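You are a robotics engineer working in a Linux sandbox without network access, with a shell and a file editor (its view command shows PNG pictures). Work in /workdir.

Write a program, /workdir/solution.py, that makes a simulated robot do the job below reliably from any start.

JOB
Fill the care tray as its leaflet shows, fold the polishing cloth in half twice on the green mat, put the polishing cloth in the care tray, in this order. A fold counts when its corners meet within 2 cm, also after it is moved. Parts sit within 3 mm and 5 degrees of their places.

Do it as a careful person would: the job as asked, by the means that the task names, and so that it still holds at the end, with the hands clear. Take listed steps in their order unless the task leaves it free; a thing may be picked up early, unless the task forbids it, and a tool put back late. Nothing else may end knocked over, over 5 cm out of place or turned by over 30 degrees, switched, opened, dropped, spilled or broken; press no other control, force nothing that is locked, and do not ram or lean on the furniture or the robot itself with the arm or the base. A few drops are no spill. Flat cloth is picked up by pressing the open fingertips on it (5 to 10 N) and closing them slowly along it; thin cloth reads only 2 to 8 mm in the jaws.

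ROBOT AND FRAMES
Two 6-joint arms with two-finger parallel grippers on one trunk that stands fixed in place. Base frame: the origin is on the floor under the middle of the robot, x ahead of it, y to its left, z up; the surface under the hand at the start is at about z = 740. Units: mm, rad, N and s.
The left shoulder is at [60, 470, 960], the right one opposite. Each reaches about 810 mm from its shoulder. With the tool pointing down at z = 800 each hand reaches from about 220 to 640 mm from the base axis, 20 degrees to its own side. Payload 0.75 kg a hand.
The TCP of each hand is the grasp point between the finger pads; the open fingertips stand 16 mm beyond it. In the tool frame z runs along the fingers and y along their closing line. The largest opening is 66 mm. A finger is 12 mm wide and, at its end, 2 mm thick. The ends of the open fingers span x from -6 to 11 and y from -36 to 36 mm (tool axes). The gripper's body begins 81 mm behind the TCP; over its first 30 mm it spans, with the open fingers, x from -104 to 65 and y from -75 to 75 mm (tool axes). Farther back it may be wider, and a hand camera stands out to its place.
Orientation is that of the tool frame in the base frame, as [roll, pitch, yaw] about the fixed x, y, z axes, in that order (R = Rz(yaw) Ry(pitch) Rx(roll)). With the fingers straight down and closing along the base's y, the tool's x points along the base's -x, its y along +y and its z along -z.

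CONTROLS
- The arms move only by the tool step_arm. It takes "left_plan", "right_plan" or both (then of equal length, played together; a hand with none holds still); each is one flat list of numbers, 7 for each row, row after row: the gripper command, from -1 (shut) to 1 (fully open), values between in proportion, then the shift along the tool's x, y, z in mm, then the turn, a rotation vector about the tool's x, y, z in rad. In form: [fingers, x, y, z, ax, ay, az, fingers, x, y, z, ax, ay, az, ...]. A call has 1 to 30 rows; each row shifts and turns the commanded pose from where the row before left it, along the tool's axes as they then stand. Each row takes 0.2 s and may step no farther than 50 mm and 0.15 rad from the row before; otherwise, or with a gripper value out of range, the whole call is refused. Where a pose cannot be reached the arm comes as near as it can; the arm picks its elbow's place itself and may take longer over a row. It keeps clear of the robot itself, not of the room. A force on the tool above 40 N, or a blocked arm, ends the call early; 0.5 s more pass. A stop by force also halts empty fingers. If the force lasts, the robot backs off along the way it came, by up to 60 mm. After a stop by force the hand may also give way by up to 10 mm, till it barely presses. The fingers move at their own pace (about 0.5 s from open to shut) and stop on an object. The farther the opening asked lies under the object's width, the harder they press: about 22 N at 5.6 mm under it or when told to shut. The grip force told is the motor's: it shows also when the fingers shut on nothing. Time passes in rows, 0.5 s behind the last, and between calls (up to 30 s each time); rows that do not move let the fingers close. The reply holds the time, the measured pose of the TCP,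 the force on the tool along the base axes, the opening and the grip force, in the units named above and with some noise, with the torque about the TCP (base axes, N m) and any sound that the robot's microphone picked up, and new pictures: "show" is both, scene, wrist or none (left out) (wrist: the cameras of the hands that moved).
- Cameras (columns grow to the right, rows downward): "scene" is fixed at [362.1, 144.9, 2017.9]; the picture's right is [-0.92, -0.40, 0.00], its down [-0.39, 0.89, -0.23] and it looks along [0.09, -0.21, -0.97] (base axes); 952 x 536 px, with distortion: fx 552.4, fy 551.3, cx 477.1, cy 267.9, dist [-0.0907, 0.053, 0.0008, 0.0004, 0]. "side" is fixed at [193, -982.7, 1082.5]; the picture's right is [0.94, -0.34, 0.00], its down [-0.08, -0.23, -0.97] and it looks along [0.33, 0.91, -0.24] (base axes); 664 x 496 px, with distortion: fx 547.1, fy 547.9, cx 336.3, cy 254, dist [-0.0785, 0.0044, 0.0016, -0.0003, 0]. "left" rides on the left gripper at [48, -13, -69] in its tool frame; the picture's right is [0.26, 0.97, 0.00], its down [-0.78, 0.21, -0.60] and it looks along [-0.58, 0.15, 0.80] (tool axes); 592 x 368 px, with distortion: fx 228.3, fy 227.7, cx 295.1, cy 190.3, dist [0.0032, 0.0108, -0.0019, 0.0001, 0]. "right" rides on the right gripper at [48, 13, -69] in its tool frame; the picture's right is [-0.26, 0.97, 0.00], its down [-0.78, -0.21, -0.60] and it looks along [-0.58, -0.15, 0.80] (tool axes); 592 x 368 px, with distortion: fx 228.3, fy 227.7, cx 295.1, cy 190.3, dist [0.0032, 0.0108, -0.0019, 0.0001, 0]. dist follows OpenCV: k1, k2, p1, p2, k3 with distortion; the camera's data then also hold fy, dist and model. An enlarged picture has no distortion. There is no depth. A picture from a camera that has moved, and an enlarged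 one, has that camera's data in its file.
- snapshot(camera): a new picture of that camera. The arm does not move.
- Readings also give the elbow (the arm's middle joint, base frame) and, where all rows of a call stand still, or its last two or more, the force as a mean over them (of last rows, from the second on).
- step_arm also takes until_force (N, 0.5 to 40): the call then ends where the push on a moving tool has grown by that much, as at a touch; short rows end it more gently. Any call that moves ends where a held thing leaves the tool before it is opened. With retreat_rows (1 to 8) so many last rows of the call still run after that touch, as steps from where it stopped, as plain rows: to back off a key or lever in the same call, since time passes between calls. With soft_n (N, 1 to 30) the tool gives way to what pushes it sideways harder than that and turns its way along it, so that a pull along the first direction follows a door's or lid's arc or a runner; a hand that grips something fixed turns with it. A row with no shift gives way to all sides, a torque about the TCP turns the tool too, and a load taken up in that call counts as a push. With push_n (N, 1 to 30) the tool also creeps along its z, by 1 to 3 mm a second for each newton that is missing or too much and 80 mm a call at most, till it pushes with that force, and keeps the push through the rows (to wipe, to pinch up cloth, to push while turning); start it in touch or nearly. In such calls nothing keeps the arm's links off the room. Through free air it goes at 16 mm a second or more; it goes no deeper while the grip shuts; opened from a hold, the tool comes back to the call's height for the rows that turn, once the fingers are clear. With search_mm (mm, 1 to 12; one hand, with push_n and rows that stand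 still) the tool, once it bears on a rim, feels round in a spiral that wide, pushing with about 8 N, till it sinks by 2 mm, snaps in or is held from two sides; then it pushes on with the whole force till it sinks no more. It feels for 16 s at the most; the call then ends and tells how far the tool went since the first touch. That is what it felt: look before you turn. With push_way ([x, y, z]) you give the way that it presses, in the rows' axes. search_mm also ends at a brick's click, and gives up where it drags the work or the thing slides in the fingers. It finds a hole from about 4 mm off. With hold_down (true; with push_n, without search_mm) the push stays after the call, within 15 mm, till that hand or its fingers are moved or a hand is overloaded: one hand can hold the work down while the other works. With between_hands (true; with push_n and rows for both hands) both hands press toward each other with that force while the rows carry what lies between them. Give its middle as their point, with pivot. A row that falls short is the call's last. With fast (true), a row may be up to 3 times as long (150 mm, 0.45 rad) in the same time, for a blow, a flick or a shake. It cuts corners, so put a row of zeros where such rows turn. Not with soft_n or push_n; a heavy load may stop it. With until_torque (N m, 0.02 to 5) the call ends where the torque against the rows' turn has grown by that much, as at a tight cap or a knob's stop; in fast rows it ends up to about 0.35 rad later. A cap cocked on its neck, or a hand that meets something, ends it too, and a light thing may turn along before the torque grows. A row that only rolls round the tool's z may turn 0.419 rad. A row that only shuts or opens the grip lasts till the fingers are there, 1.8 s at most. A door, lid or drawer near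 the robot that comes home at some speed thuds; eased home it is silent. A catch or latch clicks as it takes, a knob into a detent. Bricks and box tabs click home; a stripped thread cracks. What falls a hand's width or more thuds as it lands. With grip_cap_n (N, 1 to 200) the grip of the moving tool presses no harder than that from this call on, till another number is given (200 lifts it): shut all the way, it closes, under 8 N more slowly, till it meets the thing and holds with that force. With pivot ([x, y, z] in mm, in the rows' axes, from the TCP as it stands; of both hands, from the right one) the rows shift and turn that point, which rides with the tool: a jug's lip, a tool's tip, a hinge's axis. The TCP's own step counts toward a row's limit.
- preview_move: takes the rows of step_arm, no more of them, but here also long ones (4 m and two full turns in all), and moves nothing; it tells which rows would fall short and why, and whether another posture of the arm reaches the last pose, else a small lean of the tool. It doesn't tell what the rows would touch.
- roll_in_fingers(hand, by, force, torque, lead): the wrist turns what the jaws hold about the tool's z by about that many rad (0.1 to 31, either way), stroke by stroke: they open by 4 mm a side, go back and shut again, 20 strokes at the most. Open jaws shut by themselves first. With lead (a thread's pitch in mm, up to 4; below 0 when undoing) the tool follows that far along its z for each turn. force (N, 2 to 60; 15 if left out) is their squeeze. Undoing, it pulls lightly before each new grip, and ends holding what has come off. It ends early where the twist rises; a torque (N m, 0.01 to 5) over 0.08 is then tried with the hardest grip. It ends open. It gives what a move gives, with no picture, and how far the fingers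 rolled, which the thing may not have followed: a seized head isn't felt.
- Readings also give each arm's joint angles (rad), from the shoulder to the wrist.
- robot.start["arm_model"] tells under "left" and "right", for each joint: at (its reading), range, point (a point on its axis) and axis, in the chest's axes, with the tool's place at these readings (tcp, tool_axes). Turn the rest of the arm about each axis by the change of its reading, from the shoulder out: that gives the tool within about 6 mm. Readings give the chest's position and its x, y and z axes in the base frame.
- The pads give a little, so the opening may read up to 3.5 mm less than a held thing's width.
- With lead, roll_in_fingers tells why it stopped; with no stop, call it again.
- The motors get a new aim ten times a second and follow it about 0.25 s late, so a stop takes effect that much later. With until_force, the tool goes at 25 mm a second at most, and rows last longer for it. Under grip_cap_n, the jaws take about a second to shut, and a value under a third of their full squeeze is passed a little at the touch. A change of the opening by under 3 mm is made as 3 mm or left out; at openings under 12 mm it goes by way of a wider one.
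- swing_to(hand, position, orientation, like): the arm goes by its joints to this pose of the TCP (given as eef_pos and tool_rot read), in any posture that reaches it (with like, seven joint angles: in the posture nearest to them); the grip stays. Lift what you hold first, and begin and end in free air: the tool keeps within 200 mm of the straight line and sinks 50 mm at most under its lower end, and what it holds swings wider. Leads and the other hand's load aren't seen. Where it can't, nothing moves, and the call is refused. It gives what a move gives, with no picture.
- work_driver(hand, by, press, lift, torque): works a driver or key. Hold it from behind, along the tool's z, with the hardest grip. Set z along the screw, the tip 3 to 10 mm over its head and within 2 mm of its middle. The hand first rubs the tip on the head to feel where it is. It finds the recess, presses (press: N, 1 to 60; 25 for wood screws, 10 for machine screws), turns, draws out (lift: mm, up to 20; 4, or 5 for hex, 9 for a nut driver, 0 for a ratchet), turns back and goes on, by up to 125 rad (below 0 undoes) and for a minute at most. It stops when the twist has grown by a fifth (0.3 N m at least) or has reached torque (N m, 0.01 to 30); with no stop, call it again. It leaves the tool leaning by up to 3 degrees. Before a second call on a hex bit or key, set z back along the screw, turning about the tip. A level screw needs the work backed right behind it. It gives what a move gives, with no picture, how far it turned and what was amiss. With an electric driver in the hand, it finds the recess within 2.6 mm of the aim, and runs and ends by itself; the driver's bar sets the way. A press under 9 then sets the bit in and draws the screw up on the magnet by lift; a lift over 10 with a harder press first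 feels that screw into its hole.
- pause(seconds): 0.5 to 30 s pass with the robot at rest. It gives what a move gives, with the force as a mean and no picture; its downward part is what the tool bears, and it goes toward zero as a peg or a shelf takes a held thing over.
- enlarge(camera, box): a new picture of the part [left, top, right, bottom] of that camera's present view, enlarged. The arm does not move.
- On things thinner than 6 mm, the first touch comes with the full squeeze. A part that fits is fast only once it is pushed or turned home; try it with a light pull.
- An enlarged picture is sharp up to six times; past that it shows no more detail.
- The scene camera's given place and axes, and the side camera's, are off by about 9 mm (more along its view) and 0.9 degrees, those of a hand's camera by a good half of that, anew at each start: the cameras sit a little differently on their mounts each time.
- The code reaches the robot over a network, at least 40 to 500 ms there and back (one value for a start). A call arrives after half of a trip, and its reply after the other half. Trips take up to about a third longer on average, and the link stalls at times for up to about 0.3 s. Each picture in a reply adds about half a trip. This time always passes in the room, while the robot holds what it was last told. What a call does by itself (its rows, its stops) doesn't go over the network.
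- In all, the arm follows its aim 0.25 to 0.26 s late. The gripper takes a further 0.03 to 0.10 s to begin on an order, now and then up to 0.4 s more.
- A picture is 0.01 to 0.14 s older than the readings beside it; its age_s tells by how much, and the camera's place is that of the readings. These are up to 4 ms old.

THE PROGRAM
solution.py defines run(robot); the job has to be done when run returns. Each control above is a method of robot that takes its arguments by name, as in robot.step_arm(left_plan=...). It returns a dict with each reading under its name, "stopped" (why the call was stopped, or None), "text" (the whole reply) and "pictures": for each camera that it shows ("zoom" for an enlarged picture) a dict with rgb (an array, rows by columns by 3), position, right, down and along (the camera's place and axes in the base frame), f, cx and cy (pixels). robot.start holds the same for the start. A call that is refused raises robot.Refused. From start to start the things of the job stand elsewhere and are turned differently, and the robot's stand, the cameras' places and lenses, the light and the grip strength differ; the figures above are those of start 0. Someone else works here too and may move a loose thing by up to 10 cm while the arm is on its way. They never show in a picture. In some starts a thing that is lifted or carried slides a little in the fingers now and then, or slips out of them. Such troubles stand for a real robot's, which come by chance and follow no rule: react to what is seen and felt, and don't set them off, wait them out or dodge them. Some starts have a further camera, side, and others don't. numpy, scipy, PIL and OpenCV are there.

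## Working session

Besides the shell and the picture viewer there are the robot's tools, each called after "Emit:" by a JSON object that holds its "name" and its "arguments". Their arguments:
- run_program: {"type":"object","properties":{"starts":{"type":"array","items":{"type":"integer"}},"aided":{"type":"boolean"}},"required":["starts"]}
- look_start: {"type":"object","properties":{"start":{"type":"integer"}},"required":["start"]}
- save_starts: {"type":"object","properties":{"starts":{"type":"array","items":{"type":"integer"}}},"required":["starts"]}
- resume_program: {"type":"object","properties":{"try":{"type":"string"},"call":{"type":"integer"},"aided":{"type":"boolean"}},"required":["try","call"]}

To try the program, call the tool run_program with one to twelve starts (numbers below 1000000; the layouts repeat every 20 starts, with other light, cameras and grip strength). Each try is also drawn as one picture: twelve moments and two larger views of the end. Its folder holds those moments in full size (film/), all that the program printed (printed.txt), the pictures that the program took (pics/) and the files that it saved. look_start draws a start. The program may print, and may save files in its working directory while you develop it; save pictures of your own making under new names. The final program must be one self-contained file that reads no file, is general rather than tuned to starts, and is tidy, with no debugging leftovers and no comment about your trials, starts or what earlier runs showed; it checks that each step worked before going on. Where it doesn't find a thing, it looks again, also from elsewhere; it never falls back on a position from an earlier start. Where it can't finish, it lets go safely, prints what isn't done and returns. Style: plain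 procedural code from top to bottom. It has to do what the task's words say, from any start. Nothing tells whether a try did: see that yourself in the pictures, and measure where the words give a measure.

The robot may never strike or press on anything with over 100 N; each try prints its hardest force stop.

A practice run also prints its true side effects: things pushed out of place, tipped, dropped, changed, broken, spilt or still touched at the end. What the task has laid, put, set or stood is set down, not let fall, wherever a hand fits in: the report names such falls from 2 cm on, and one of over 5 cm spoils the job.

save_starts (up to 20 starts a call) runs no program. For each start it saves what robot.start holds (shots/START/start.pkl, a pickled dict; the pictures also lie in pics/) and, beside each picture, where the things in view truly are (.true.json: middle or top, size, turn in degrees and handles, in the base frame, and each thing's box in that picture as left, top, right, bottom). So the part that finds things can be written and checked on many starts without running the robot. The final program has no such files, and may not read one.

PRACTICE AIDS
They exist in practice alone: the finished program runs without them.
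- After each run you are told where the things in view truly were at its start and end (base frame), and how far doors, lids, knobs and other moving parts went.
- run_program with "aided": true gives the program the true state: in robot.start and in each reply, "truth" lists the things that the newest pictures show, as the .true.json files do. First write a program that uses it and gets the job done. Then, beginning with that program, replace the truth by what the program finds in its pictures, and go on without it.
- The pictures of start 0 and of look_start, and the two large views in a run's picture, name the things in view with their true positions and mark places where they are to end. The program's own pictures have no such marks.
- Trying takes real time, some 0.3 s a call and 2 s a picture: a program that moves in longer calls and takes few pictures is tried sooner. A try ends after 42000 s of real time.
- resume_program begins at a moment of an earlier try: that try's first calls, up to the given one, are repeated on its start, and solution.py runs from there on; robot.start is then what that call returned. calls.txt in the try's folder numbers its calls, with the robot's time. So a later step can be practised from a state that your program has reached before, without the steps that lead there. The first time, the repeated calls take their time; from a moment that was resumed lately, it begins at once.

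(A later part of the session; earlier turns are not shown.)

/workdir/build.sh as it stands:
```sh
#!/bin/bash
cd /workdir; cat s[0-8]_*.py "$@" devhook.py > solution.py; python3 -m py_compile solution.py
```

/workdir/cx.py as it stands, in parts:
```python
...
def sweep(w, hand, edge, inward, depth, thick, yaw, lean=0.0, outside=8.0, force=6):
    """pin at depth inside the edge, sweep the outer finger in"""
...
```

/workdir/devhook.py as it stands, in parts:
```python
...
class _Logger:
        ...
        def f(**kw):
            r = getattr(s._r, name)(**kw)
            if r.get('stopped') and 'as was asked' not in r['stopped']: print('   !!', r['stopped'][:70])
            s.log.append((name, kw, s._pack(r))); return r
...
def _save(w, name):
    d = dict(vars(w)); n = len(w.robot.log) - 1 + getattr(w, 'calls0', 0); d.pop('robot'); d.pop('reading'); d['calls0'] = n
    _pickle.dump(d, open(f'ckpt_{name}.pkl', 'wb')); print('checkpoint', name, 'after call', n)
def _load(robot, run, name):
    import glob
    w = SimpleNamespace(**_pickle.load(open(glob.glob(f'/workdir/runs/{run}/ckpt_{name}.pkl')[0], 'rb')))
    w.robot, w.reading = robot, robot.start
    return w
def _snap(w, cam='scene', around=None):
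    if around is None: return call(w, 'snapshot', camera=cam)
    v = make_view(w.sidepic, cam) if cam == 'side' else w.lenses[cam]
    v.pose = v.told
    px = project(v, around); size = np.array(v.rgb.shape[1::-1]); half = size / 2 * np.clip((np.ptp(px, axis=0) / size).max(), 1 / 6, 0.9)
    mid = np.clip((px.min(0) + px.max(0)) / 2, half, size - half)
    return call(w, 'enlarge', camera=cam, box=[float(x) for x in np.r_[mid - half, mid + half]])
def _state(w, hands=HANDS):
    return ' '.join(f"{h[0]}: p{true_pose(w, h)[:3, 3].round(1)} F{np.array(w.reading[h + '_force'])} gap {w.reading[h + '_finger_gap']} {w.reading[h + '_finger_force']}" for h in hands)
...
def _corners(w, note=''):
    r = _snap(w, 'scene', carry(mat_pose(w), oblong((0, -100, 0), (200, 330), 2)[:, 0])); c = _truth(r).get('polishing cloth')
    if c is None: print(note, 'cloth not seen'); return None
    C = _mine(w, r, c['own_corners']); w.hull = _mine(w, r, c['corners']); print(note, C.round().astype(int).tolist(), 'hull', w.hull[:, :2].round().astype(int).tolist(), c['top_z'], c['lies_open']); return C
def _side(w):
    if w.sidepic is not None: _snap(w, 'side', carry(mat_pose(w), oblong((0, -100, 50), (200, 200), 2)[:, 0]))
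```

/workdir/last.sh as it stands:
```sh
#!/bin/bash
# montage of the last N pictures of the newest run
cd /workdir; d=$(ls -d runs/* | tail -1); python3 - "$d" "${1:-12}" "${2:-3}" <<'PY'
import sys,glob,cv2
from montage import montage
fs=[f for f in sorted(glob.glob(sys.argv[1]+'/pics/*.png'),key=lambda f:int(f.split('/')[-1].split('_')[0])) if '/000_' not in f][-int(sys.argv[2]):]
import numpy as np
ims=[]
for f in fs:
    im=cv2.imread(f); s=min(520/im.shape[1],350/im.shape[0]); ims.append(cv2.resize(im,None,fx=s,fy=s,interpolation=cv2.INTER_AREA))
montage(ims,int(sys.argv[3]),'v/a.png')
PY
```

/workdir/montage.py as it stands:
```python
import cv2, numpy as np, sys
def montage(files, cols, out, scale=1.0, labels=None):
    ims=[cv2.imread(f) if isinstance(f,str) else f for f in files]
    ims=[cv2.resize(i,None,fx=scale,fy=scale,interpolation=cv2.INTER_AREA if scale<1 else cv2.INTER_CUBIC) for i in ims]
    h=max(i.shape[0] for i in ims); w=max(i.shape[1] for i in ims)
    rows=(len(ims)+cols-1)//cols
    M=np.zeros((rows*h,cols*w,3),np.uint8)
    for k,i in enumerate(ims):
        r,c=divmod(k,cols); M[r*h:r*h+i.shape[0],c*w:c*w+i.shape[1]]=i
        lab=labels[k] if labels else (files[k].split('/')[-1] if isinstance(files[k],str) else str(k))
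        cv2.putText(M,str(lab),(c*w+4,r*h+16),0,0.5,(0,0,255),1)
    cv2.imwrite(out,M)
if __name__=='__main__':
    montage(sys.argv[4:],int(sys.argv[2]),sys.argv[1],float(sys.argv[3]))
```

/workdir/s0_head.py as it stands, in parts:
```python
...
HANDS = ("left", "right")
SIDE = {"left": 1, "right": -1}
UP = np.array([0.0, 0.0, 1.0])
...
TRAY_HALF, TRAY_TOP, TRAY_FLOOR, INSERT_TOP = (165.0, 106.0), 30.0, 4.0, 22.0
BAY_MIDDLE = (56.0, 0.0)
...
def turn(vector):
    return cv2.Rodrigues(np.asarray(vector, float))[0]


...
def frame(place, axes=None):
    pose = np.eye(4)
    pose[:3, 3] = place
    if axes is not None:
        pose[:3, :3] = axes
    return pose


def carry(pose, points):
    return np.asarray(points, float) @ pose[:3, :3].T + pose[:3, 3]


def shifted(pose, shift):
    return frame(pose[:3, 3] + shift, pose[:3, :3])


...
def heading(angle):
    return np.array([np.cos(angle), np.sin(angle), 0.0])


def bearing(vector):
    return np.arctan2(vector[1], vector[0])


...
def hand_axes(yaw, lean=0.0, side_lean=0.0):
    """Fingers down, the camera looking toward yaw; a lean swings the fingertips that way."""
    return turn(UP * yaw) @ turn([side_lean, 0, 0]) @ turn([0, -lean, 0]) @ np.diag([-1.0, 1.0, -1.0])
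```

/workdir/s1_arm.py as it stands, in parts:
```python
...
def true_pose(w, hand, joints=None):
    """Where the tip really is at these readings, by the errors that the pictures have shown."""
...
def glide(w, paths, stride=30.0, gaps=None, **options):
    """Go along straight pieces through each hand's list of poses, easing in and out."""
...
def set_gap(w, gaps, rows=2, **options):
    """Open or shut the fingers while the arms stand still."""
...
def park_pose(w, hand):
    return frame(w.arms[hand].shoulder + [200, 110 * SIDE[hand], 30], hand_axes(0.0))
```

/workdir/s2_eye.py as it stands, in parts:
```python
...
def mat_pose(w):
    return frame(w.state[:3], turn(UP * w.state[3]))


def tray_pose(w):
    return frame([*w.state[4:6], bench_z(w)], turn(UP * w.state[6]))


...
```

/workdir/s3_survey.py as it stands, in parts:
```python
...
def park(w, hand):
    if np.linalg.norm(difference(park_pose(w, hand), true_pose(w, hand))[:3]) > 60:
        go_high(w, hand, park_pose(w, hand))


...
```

Emit:
{"name": "resume_program", "arguments": {"try": "019_start12", "call": 71, "aided": true}}

```text
start 12: the program ran to its end; ended at 196 s after 25 calls; force stops 0; side effects: none; picture: runs/020_start12/film.png
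truly, at the start (base frame, mm): polish tin middle [421.0, 244.0, 758.0], turned 155.0 degrees; oil bottle middle [331.0, 229.0, 784.0], turned -67.0 degrees; wax brush middle [479.0, 377.0, 781.0], turned -111.0 degrees; beech touch up pen middle [500.0, 220.0, 792.0], turned -90.0 degrees; white touch up pen middle [500.0, 300.0, 792.0], turned -90.0 degrees; beech filler stick middle [665.0, 277.0, 770.0], turned -81.0 degrees; white filler stick middle [698.0, 192.0, 770.0], turned -148.0 degrees; polishing cloth middle [475.0, -19.0, 744.0], its own corners [[323.0, 108.0, 743.0], [340.0, -169.0, 743.0], [626.0, -137.0, 743.0], [611.0, 118.0, 743.0]], 94% lying open; green mat top [470.0, -15.0, 742.0], turned -90.0 degrees; care tray top [526.0, -320.0, 744.0], turned -90.0 degrees; care tray middle [470.0, -320.0, 755.0], turned -90.0 degrees; small drawer box middle [570.0, 580.0, 762.0], turned -90.0 degrees
truly, at the end (base frame, mm): polish tin middle [421.0, 244.0, 758.0], turned 155.0 degrees; oil bottle middle [331.0, 229.0, 784.0], turned -67.0 degrees; wax brush middle [479.0, 377.0, 781.0], turned -111.0 degrees; beech touch up pen middle [500.0, 220.0, 792.0], turned -90.0 degrees; white touch up pen middle [500.0, 300.0, 792.0], turned -90.0 degrees; beech filler stick middle [665.0, 277.0, 770.0], turned -81.0 degrees; white filler stick middle [698.0, 192.0, 770.0], turned -148.0 degrees; polishing cloth middle [386.0, 37.0, 749.0], its own corners [[442.0, 119.0, 743.0], [442.0, 91.0, 749.0], [445.0, 106.0, 747.0], [451.0, 114.0, 743.0]], 26% lying open; green mat top [470.0, -15.0, 742.0], turned -90.0 degrees; care tray top [526.0, -320.0, 744.0], turned -90.0 degrees; riser side middle [365.0, -630.0, 780.0], turned 90.0 degrees; riser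 divider middle [435.0, -630.0, 780.0], turned 90.0 degrees; riser side middle [505.0, -630.0, 780.0], turned 90.0 degrees; care tray middle [470.0, -320.0, 755.0], turned -90.0 degrees; small drawer box middle [570.0, 580.0, 762.0], turned -90.0 degrees
begin [[448, 114, 743], [450, -175, 743], [455, -179, 745], [456, 108, 743]] hull [[323, 102], [321, -168], [455, -179], [456, 108]] 767.0 0.48
True r: p[ 390.6 -166.6  745.3] F[-1.  -0.5  2.8] gap 35.6 0.2
None r: p[ 397.8 -145.2  748.1] F[-3.2 -4.2  7.1] gap 4.3 22.9
pinched [[448, 114, 743], [450, -159, 743], [455, -160, 745], [456, 108, 743]] hull [[323, 102], [329, -160], [455, -160], [456, 108]] 770.0 0.45
None r: p[ 393.9 -122.9  797.6] F[-2.9 -3.3  0.2] gap 2.5 22.9
None r: p[392.9 -53.2 858.9] F[-4.9 -4.  -1. ] gap 2.5 22.9
None r: p[390.7  15.5 817.7] F[-3.9 -4.8  0.2] gap 2.5 23.0
None r: p[394.   80.6 757.4] F[-3.4 -6.   2.9] gap 2.5 23.0
down [[448, 114, 743], [446, 89, 763], [451, 98, 759], [457, 109, 743]] hull [[321, 104], [331, -27], [465, -29], [457, 109]] 784.0 0.25
end [[448, 114, 743], [448, 86, 749], [451, 101, 747], [457, 109, 743]] hull [[319, 104], [331, -32], [465, -32], [457, 109]] 784.0 0.26
checkpoint fold2 after call 96
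cpu 1.0
```

```bash
cd /workdir && ./last.sh 12 3
```

```text
(no output)
```

View /workdir/v/a.png

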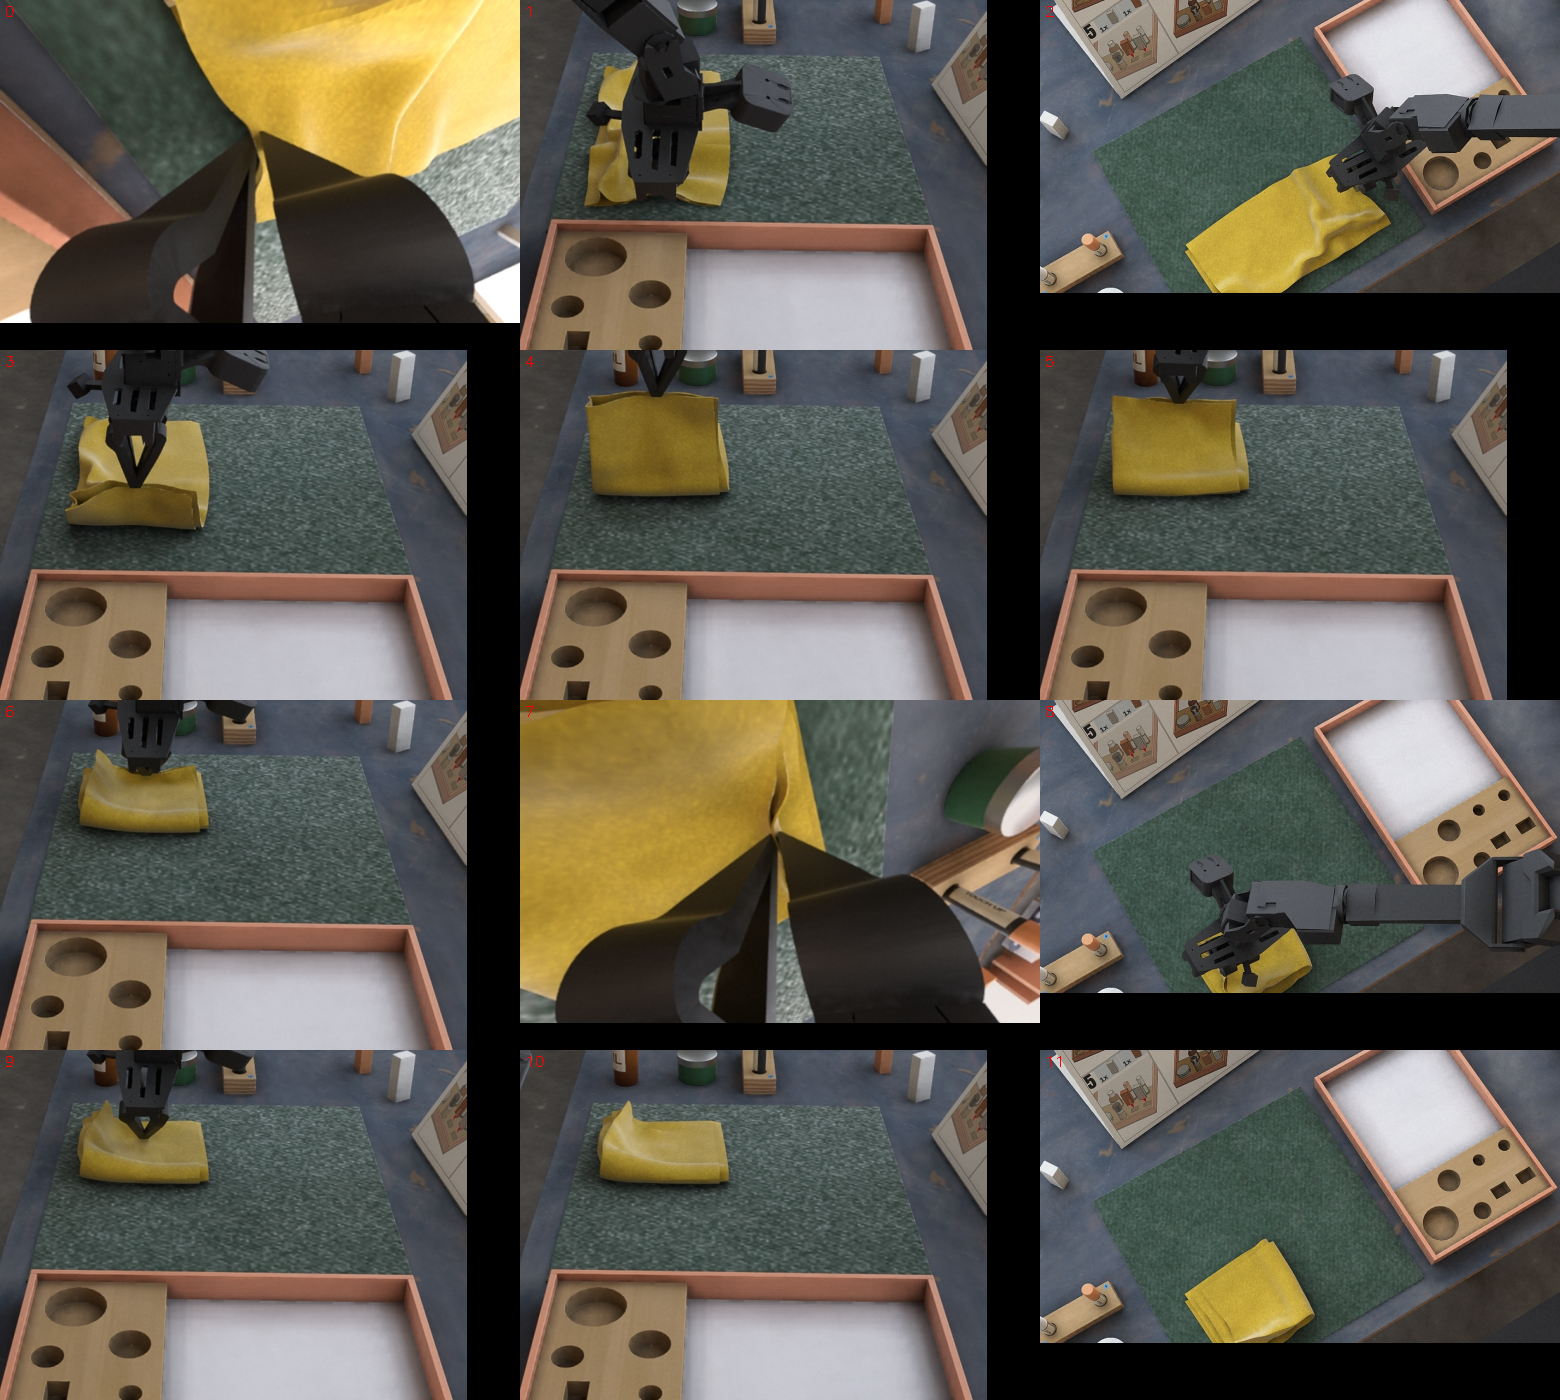

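```bash
cd /workdir
cat > c9.py <<'E'

def carry_test(w, edge, inward, depth=30, thick=8):
    hand = 'right'
    axes = sweep(w, hand, edge, inward, depth, thick, bearing(inward) - np.pi / 2)
    _snap(w, hand); _side(w); _corners(w, 'pinched')
    here = true_pose(w, hand)
    bay = carry(tray_pose(w), (*BAY_MIDDLE, TRAY_FLOOR))
    glide(w, {hand: [frame(here[:3, 3] + inward * 30 + UP * 80, hand_axes(0)), frame(here[:3, 3] + inward * 70 + UP * 170, hand_axes(0))]}, 12); print(_state(w, [hand])); _side(w)
    glide(w, {hand: [frame([bay[0], here[1, 3] + 70, here[2, 3] + 175], hand_axes(0)), frame(bay + [0, 50, 180], hand_axes(0))]}, 20); _side(w)
    for y, z, t in ((45, 125, 10), (-10, 75, 25), (-45, 35, 30), (-62, 14, 25)):
        print(glide(w, {hand: [frame(bay + [0, y, z], hand_axes(0, 0, np.radians(t)))]}, 10), _state(w, [hand])); _side(w)
    set_gap(w, {hand: np.linspace(10, 36, 5)}); _side(w)
    glide(w, {hand: [shifted(true_pose(w, hand), UP * 80)]}, 12)
    park(w, hand); _side(w)
    _corners(w, 'in bay')

def run(robot):
    w = _load(robot, '019_start12', 'fold1')
    hand = 'right'
    edge = np.array([415, -176, 743.]); inward = heading(np.radians(90))
    axes = sweep(w, hand, edge, inward, 28, 3.5, np.radians(0))
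    _corners(w, 'pinched')
    here = true_pose(w, hand)
    for y, z in ((20, 60), (90, 120), (165, 80), (240, 18)):
        print(glide(w, {hand: [frame(here[:3, 3] + inward * y + UP * z, hand_axes(np.radians(0), 0, np.radians(y / 10)))]}, 12), _state(w, [hand]))
    _corners(w, 'down')
    set_gap(w, {hand: np.linspace(8, 44, 6)})
    glide(w, {hand: [shifted(true_pose(w, hand), UP * 80)]}, 12)
    park(w, hand); _side(w)
    _corners(w, 'end'); _save(w, 'fold2')
    H = w.hull[np.argsort(w.hull[:, 1])[:2]]
    carry_test(w, H.mean(0), inward)
E
./build.sh cx.py c9.py
```

```text
(no output)
```

Emit:
{"name": "resume_program", "arguments": {"try": "019_start12", "call": 71, "aided": true}}

```text
start 12: the program ran to its end; ended at 238 s after 42 calls; force stops 0; side effects: none; picture: runs/021_start12/film.png
truly, at the start (base frame, mm): polish tin middle [421.0, 244.0, 758.0], turned 155.0 degrees; oil bottle middle [331.0, 229.0, 784.0], turned -67.0 degrees; wax brush middle [479.0, 377.0, 781.0], turned -111.0 degrees; beech touch up pen middle [500.0, 220.0, 792.0], turned -90.0 degrees; white touch up pen middle [500.0, 300.0, 792.0], turned -90.0 degrees; beech filler stick middle [665.0, 277.0, 770.0], turned -81.0 degrees; white filler stick middle [698.0, 192.0, 770.0], turned -148.0 degrees; polishing cloth middle [475.0, -19.0, 744.0], its own corners [[323.0, 108.0, 743.0], [340.0, -169.0, 743.0], [626.0, -137.0, 743.0], [611.0, 118.0, 743.0]], 94% lying open; green mat top [470.0, -15.0, 742.0], turned -90.0 degrees; care tray top [526.0, -320.0, 744.0], turned -90.0 degrees; care tray middle [470.0, -320.0, 755.0], turned -90.0 degrees; small drawer box middle [570.0, 580.0, 762.0], turned -90.0 degrees
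truly, at the end (base frame, mm): polish tin middle [421.0, 244.0, 758.0], turned 155.0 degrees; oil bottle middle [331.0, 229.0, 784.0], turned -67.0 degrees; wax brush middle [479.0, 377.0, 781.0], turned -111.0 degrees; beech touch up pen middle [500.0, 220.0, 792.0], turned -90.0 degrees; white touch up pen middle [500.0, 300.0, 792.0], turned -90.0 degrees; beech filler stick middle [665.0, 277.0, 770.0], turned -81.0 degrees; white filler stick middle [698.0, 192.0, 770.0], turned -148.0 degrees; polishing cloth middle [507.0, -288.0, 757.0], its own corners [[586.0, -278.0, 745.0], [574.0, -288.0, 759.0], [461.0, -171.0, 763.0], [448.0, -163.0, 743.0]], 34% lying open; green mat top [470.0, -15.0, 742.0], turned -90.0 degrees; care tray top [526.0, -320.0, 744.0], turned -90.0 degrees; riser side middle [365.0, -630.0, 780.0], turned 90.0 degrees; riser divider middle [435.0, -630.0, 780.0], turned 90.0 degrees; riser side middle [505.0, -630.0, 780.0], turned 90.0 degrees; care tray middle [470.0, -320.0, 755.0], turned -90.0 degrees; small drawer box middle [570.0, 580.0, 762.0], turned -90.0 degrees
True r: p[ 411.5 -169.3  745.1] F[-2.  -1.1  3.2] gap 35.6 0.1
None r: p[ 421.6 -150.3  747.8] F[-2.2 -3.6  8.8] gap 4.0 22.6
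pinched [[448, 114, 743], [454, -155, 744], [460, -159, 746], [456, 108, 743]] hull [[323, 102], [330, -174], [460, -159], [456, 108]] 766.0 0.46
None r: p[ 415.9 -126.6  797.3] F[-3.  -3.4  0.8] gap 2.5 22.8
None r: p[418.  -59.2 859.6] F[-2.4 -4.1 -0.8] gap 2.5 23.4
None r: p[416.5  16.5 819.4] F[-2.3 -3.2  0.3] gap 2.5 22.7
None r: p[418.7  91.3 758.9] F[-5.2 -7.4  0.6] gap 2.5 22.7
down [[448, 114, 743], [437, 77, 762], [452, 108, 756], [457, 108, 743]] hull [[323, 103], [330, -18], [465, -21], [457, 108]] 791.0 0.24
end [[448, 114, 743], [436, 87, 764], [447, 109, 746], [457, 108, 743]] hull [[323, 103], [332, -30], [464, -28], [457, 108]] 789.0 0.25
checkpoint fold2 after call 87
True r: p[397.2 -19.  748. ] F[-0.1 -0.6  3.1] gap 38.2 0.3
None r: p[401.1  -0.4 745.7] F[-2.6 -5.2  6. ] gap 8.6 21.5
pinched [[447, 122, 743], [435, 95, 764], [446, 117, 747], [456, 117, 743]] hull [[321, 110], [344, -29], [461, -16], [456, 117]] 786.0 0.24
r: p[370.8  30.3 900.5] F[-2.7 -4.6 -2.2] gap 8.3 20.4
None r: p[ 528.2 -281.   877.2] F[ 4.5  1.6 -0.8] gap 8.3 20.2
None r: p[ 529.9 -338.3  829.8] F[1.1 0.  2. ] gap 8.3 20.6
None r: p[ 525.9 -372.8  776.6] F[-0.9 -0.1  1.9] gap 7.9 20.1
None r: p[ 526.3 -389.5  755.8] F[-4.2 -0.5  1.2] gap 8.3 20.1
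in bay [[589, -284, 745], [577, -294, 759], [465, -176, 763], [452, -168, 743]] hull [[497, -396], [578, -412], [576, -230], [452, -168]] 783.0 0.34
cpu 1.9
```

```bash
cd /workdir && ./last.sh 15 3
```

```text
(no output)
```

View /workdir/v/a.png

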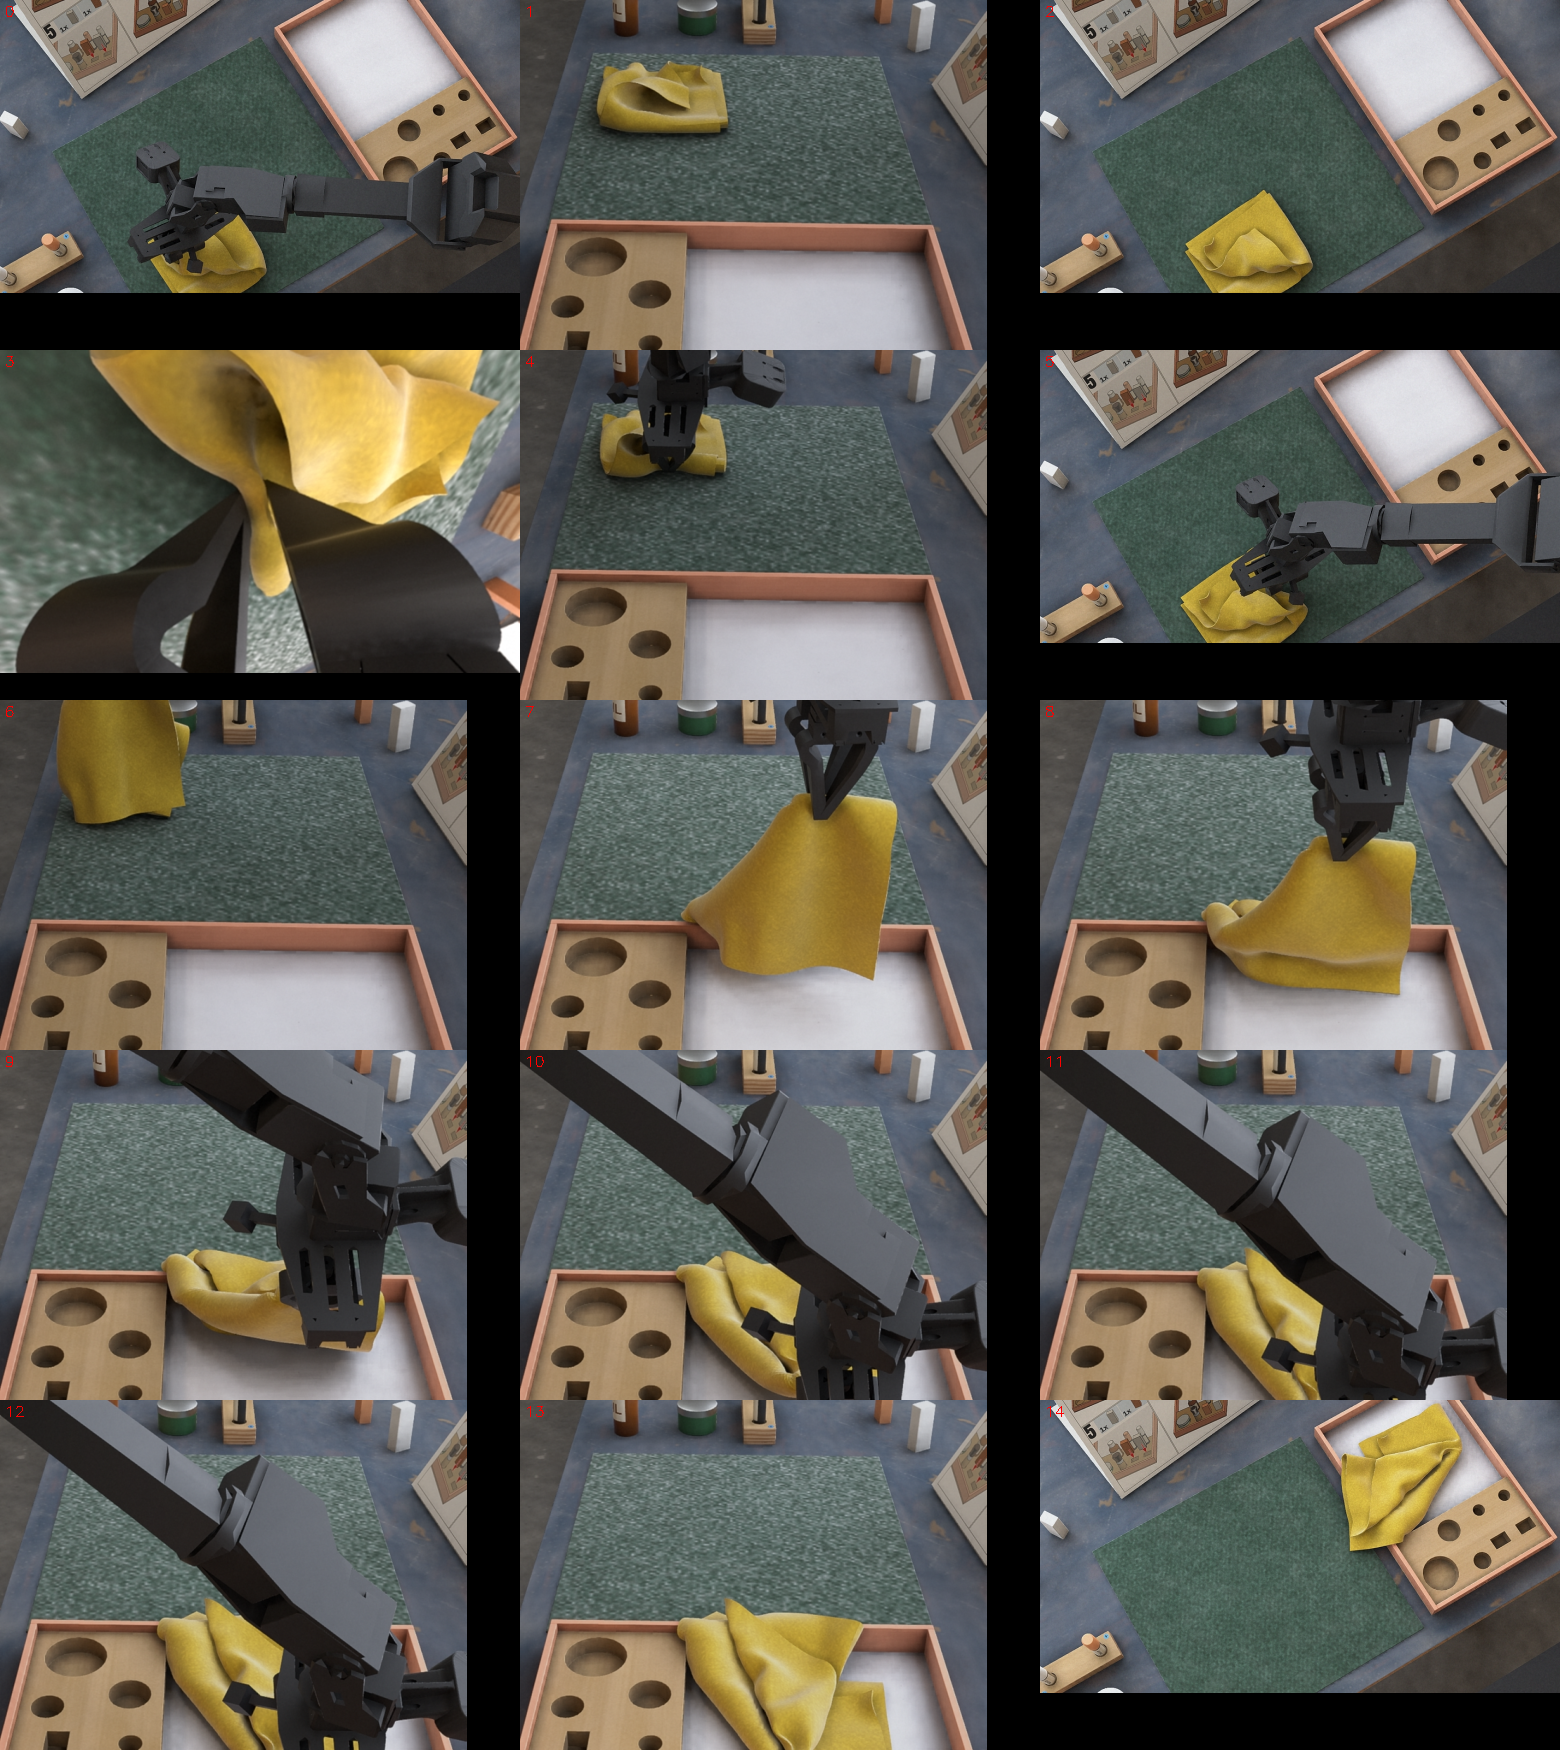

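```bash
cd /workdir
ls runs/019_start12/pics | tail -8; python3 - <<'E'
import cv2,glob
from montage import montage
fs=sorted(glob.glob('runs/019_start12/pics/*.png'),key=lambda f:int(f.split('/')[-1].split('_')[0]))[-5:]
ims=[cv2.imread(f) for f in fs]
print([i.shape for i in ims])
montage([ims[1][:330,:400],ims[2][:330,:400],ims[3][:330,:400],ims[4][200:530,150:550]],4,'v/a.png')
E
```

```text
084_zoom.json
084_zoom.png
086_zoom.json
086_zoom.png
090_zoom.json
090_zoom.png
091_zoom.json
091_zoom.png
[(498, 664, 3), (498, 664, 3), (498, 664, 3), (498, 664, 3), (537, 952, 3)]
```

View /workdir/v/a.png

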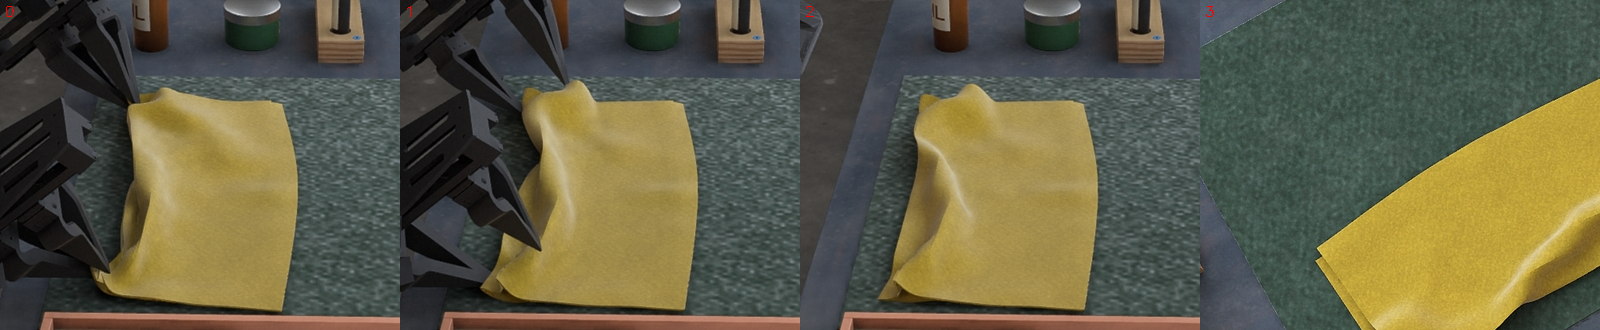

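```bash
cd /workdir && cat > c10.py <<'E'

def carry_test(w, edge, inward, depth=34, thick=8, yaw=np.pi / 2, lean=0.0):
    hand = 'right'
    axes = sweep(w, hand, edge, inward, depth, thick, yaw, lean)
    _snap(w, hand); _corners(w, 'pinched')
    here = true_pose(w, hand)
    glide(w, {hand: [frame(here[:3, 3] + inward * 30 + UP * 80, axes), frame(here[:3, 3] + inward * 70 + UP * 170, axes)]}, 12); print(_state(w, [hand])); _side(w)
    _corners(w, 'hang'); _save(w, 'hang2')

def run(robot):
    w = _load(robot, '019_start12', 'hang')
    print(np.linalg.norm(true_pose(w, 'left')[:3, 3] - true_pose(w, 'right')[:3, 3]), _state(w))
    def pose(h, x, z, tilt, half, y=-15):
        return frame(carry(mat_pose(w), (x, y + SIDE[h] * half, z)), turn([0, -np.radians(tilt), 0]) @ hand_axes(-SIDE[h] * np.pi / 2, np.radians(20)))
    for half in (119, 123, 127):
        glide(w, {h: [pose(h, 20, 160, 0, half)] for h in HANDS}, 3)
        print(half, np.linalg.norm(true_pose(w, 'left')[:3, 3] - true_pose(w, 'right')[:3, 3]).round(1), _state(w))
    glide(w, {h: [pose(h, 0, 125, 10, half), pose(h, -60, 75, 30, half), pose(h, -110, 30, 40, half), pose(h, -145, 12, 40, half)] for h in HANDS}, 12)
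    _side(w)
    glide(w, {h: [pose(h, -145, 12, 40, half - 4)] for h in HANDS}, 12)
    set_gap(w, {h: np.linspace(8, 22, 4) for h in HANDS}); _side(w)
    glide(w, {h: [true_pose(w, h) @ frame([0, 0, -45]), pose(h, -160, 150, 0, half + 30)] for h in HANDS}, 15)
    glide(w, {h: [park_pose(w, h)] for h in HANDS})
    _side(w); C = _corners(w, 'fold1'); _save(w, 'fold1')
    hand = 'right'
    near = w.hull[np.argsort(w.hull[:, 0])[:2]]; near = near[near[:, 1].argmin()]
    edge = (near + (C[1] + C[2]) / 2) / 2; inward = heading(np.radians(90))
    axes = sweep(w, hand, edge, inward, 28, 3.5, np.radians(0))
    here = true_pose(w, hand); travel = (C[0, 1] + C[3, 1]) / 2 - 17 - here[1, 3]
    for y, z in ((20, 60), (90, 120), (165, 80), (travel, 18)):
        glide(w, {hand: [frame(here[:3, 3] + inward * y + UP * z, hand_axes(np.radians(0), 0, np.radians(y / 10)))]}, 12)
    _corners(w, 'down')
    set_gap(w, {hand: np.linspace(8, 40, 6)})
    glide(w, {hand: [shifted(true_pose(w, hand), UP * 80)]}, 12)
    park(w, hand); _side(w)
    _corners(w, 'end'); _save(w, 'fold2')
    H = w.hull[np.argsort(w.hull[:, 0])[:2]]
    carry_test(w, H.mean(0), heading(0))
E
./build.sh cx.py c10.py
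```

```text
(no output)
```

Emit:
{"name": "resume_program", "arguments": {"try": "019_start12", "call": 63, "aided": true}}

```text
start 12: the program ran to its end; ended at 218 s after 37 calls; force stops 0; side effects: ck cloth is still touched; picture: runs/022_start12/film.png
truly, at the start (base frame, mm): polish tin middle [421.0, 244.0, 758.0], turned 155.0 degrees; oil bottle middle [331.0, 229.0, 784.0], turned -67.0 degrees; wax brush middle [479.0, 377.0, 781.0], turned -111.0 degrees; beech touch up pen middle [500.0, 220.0, 792.0], turned -90.0 degrees; white touch up pen middle [500.0, 300.0, 792.0], turned -90.0 degrees; beech filler stick middle [665.0, 277.0, 770.0], turned -81.0 degrees; white filler stick middle [698.0, 192.0, 770.0], turned -148.0 degrees; polishing cloth middle [475.0, -19.0, 744.0], its own corners [[323.0, 108.0, 743.0], [340.0, -169.0, 743.0], [626.0, -137.0, 743.0], [611.0, 118.0, 743.0]], 94% lying open; green mat top [470.0, -15.0, 742.0], turned -90.0 degrees; care tray top [526.0, -320.0, 744.0], turned -90.0 degrees; care tray middle [470.0, -320.0, 755.0], turned -90.0 degrees; small drawer box middle [570.0, 580.0, 762.0], turned -90.0 degrees
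truly, at the end (base frame, mm): polish tin middle [421.0, 244.0, 758.0], turned 155.0 degrees; oil bottle middle [331.0, 229.0, 784.0], turned -67.0 degrees; wax brush middle [479.0, 377.0, 781.0], turned -111.0 degrees; beech touch up pen middle [500.0, 220.0, 792.0], turned -90.0 degrees; white touch up pen middle [500.0, 300.0, 792.0], turned -90.0 degrees; beech filler stick middle [665.0, 277.0, 770.0], turned -81.0 degrees; white filler stick middle [698.0, 192.0, 770.0], turned -148.0 degrees; polishing cloth middle [396.0, 3.0, 854.0], its own corners [[382.0, 56.0, 775.0], [413.0, 55.0, 783.0], [401.0, 61.0, 778.0], [387.0, 59.0, 781.0]], 8% lying open; green mat top [470.0, -15.0, 742.0], turned -90.0 degrees; care tray top [526.0, -320.0, 744.0], turned -90.0 degrees; care tray middle [470.0, -320.0, 755.0], turned -90.0 degrees; small drawer box middle [570.0, 580.0, 762.0], turned -90.0 degrees; care kit leaflet middle [817.0, -108.0, 873.0], turned -83.0 degrees
228.84408239005433 l: p[498.2  79.5 906.5] F[-4.6  3.7 -0.5] gap 2.9 23.5 r: p[ 492.1 -149.2  901.4] F[-0.2  0.8 -2.1] gap 2.9 22.9
119 235.5 l: p[497.2  83.2 899.3] F[-0.3 -1.3  0.6] gap 2.9 23.1 r: p[ 493.3 -152.3  901. ] F[ 5.3  3.3 -0.3] gap 2.9 23.4
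123 239.8 l: p[493.1  84.5 894.7] F[ 5.6 -6.  -0.6] gap 2.9 22.6 r: p[ 493.9 -155.2  901.8] F[ 6.1  3.9 -1.2] gap 2.9 23.3
127 241.8 l: p[491.8  85.7 899.1] F[ 5.7 -7.4 -0.6] gap 2.9 23.0 r: p[ 489.3 -156.   901. ] F[ 5.2  6.9 -0.2] gap 2.9 22.8
fold1 [[440, 111, 743], [445, -178, 743], [448, -178, 745], [438, 109, 745]] hull [[314, 101], [318, -178], [448, -178], [440, 111]] 769.0 0.46
checkpoint fold1 after call 75
True r: p[ 380.8 -167.5  745.4] F[-1.9 -1.   2.8] gap 36.4 0.1
None r: p[ 388.1 -145.7  747.3] F[-3.  -4.5  7. ] gap 5.0 14.3
down [[440, 111, 743], [444, 106, 761], [448, 109, 761], [439, 111, 745]] hull [[313, 103], [319, -26], [450, -27], [448, 109]] 785.0 0.23
end [[440, 111, 743], [443, 105, 748], [450, 111, 745], [439, 111, 745]] hull [[313, 103], [320, -31], [450, -29], [450, 111]] 777.0 0.24
checkpoint fold2 after call 90
True r: p[330.4  35.7 748.1] F[ 0.1 -0.6  2.1] gap 40.7 0.2
None r: p[347.9  45.  745.9] F[-2.9 -1.1  8.2] gap 8.6 22.1
pinched [[441, 111, 743], [450, 105, 747], [452, 111, 745], [441, 111, 745]] hull [[336, 111], [321, -20], [449, -29], [452, 111]] 777.0 0.22
r: p[398.9   5.8 896. ] F[-2.1 -1.9  0.6] gap 7.6 19.1
hang [[387, 51, 775], [419, 50, 783], [406, 56, 778], [391, 54, 781]] hull [[370, -55], [430, -72], [423, 69], [379, 59]] 923.0 0.08
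checkpoint hang2 after call 100
cpu 1.7
```

```bash
cd /workdir && ./last.sh 12 4
```

```text
(no output)
```

View /workdir/v/a.png

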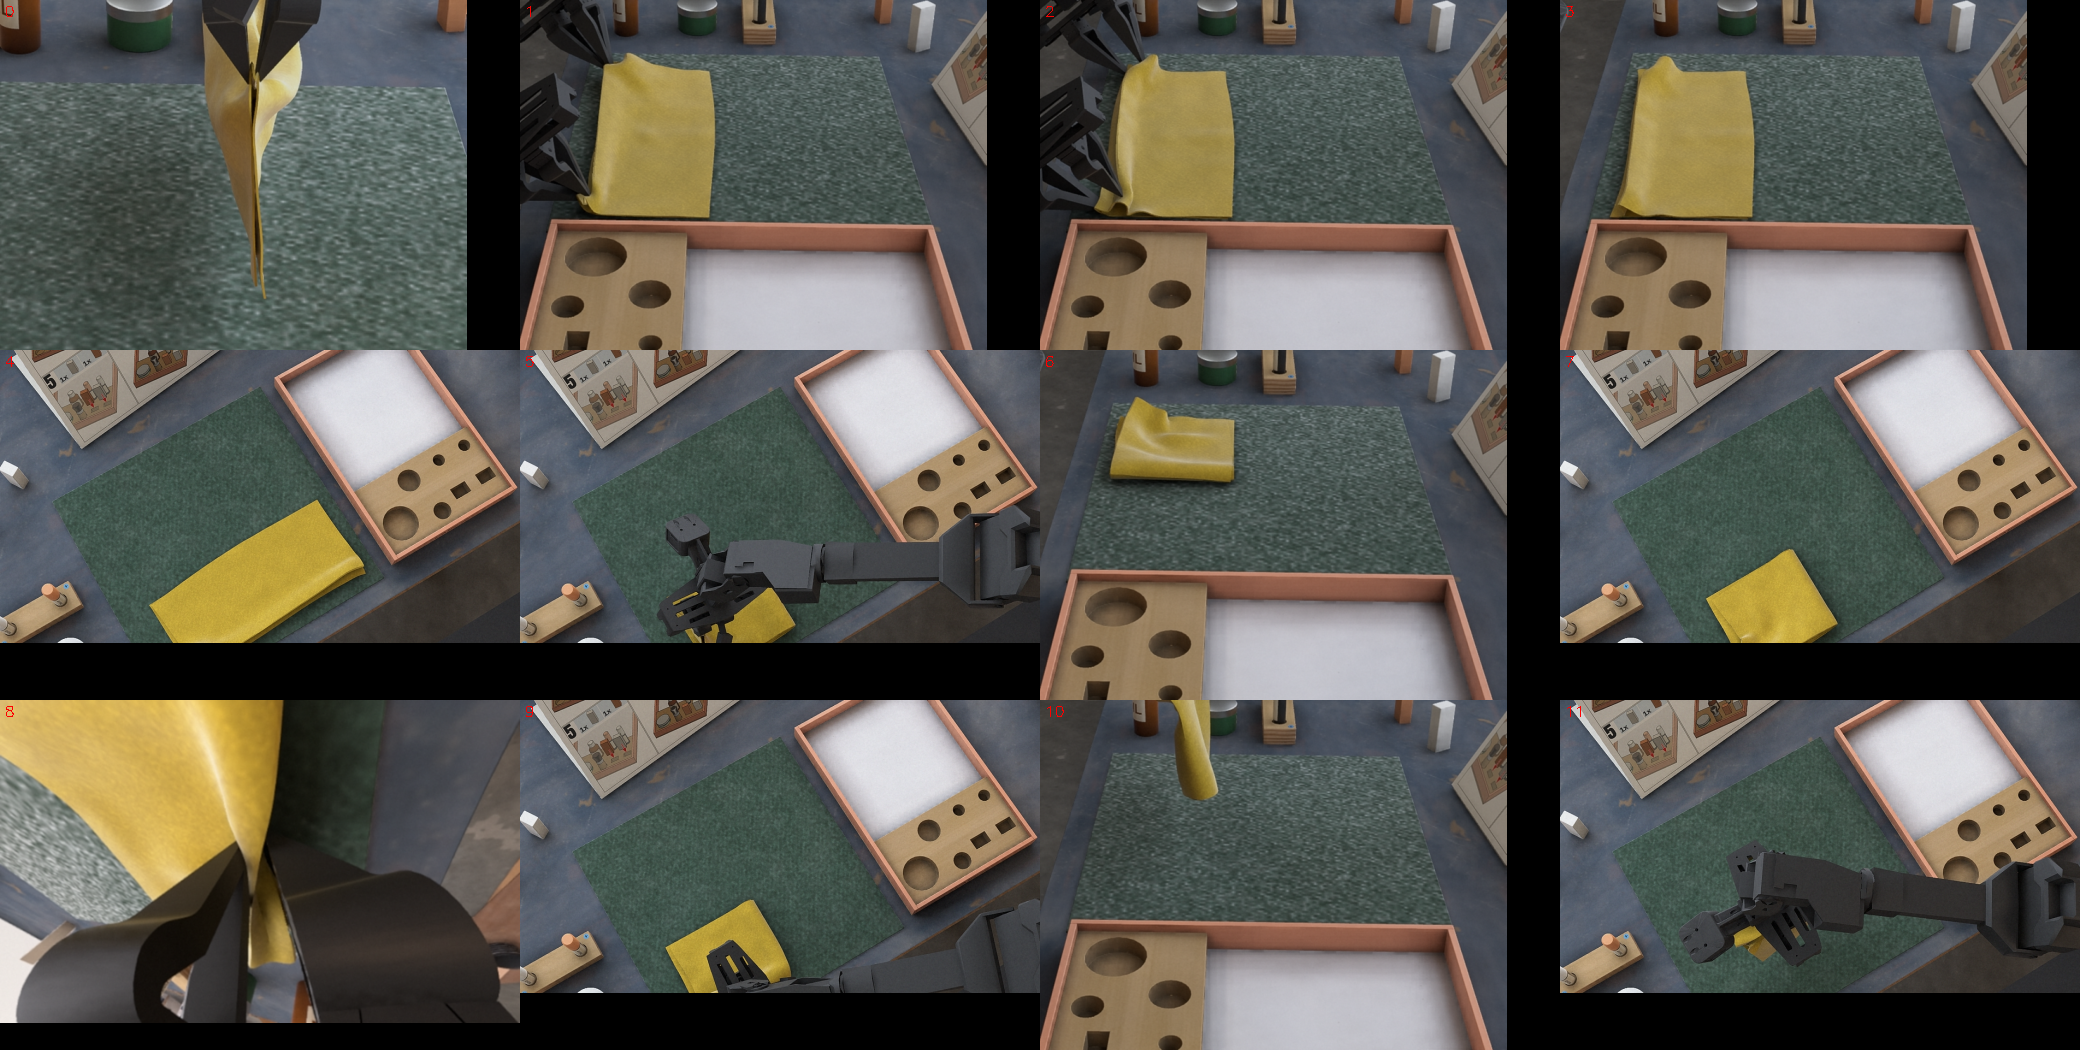

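```bash
cd /workdir
cat > c11.py <<'E'

def run(robot):
    w = _load(robot, '022_start12', 'hang2'); hand = 'right'
    here = true_pose(w, hand)
    bay = carry(tray_pose(w), (*BAY_MIDDLE, TRAY_FLOOR))
    glide(w, {hand: [frame([bay[0], -120, here[2, 3] + 40], hand_axes(0.7)), frame(bay + [0, -50, 185], hand_axes(0))]}, 20); _side(w); _corners(w, 'over')
    path = [frame(bay + [0, y, z], hand_axes(0, 0, -np.radians(t))) for y, z, t in ((-52, 125, 10), (0, 80, 25), (40, 38, 35), (62, 14, 35))]
    glide(w, {hand: path[:2]}, 10); _side(w)
    glide(w, {hand: path[2:]}, 10); _side(w); _corners(w, 'down')
    set_gap(w, {hand: np.linspace(10, 26, 5)}); _side(w)
    glide(w, {hand: [true_pose(w, hand) @ frame([0, 0, -50]), frame(bay + [0, 90, 170], hand_axes(0))]}, 12)
    park(w, hand); _side(w)
    _corners(w, 'in bay')
E
./build.sh cx.py c11.py
```

```text
(no output)
```

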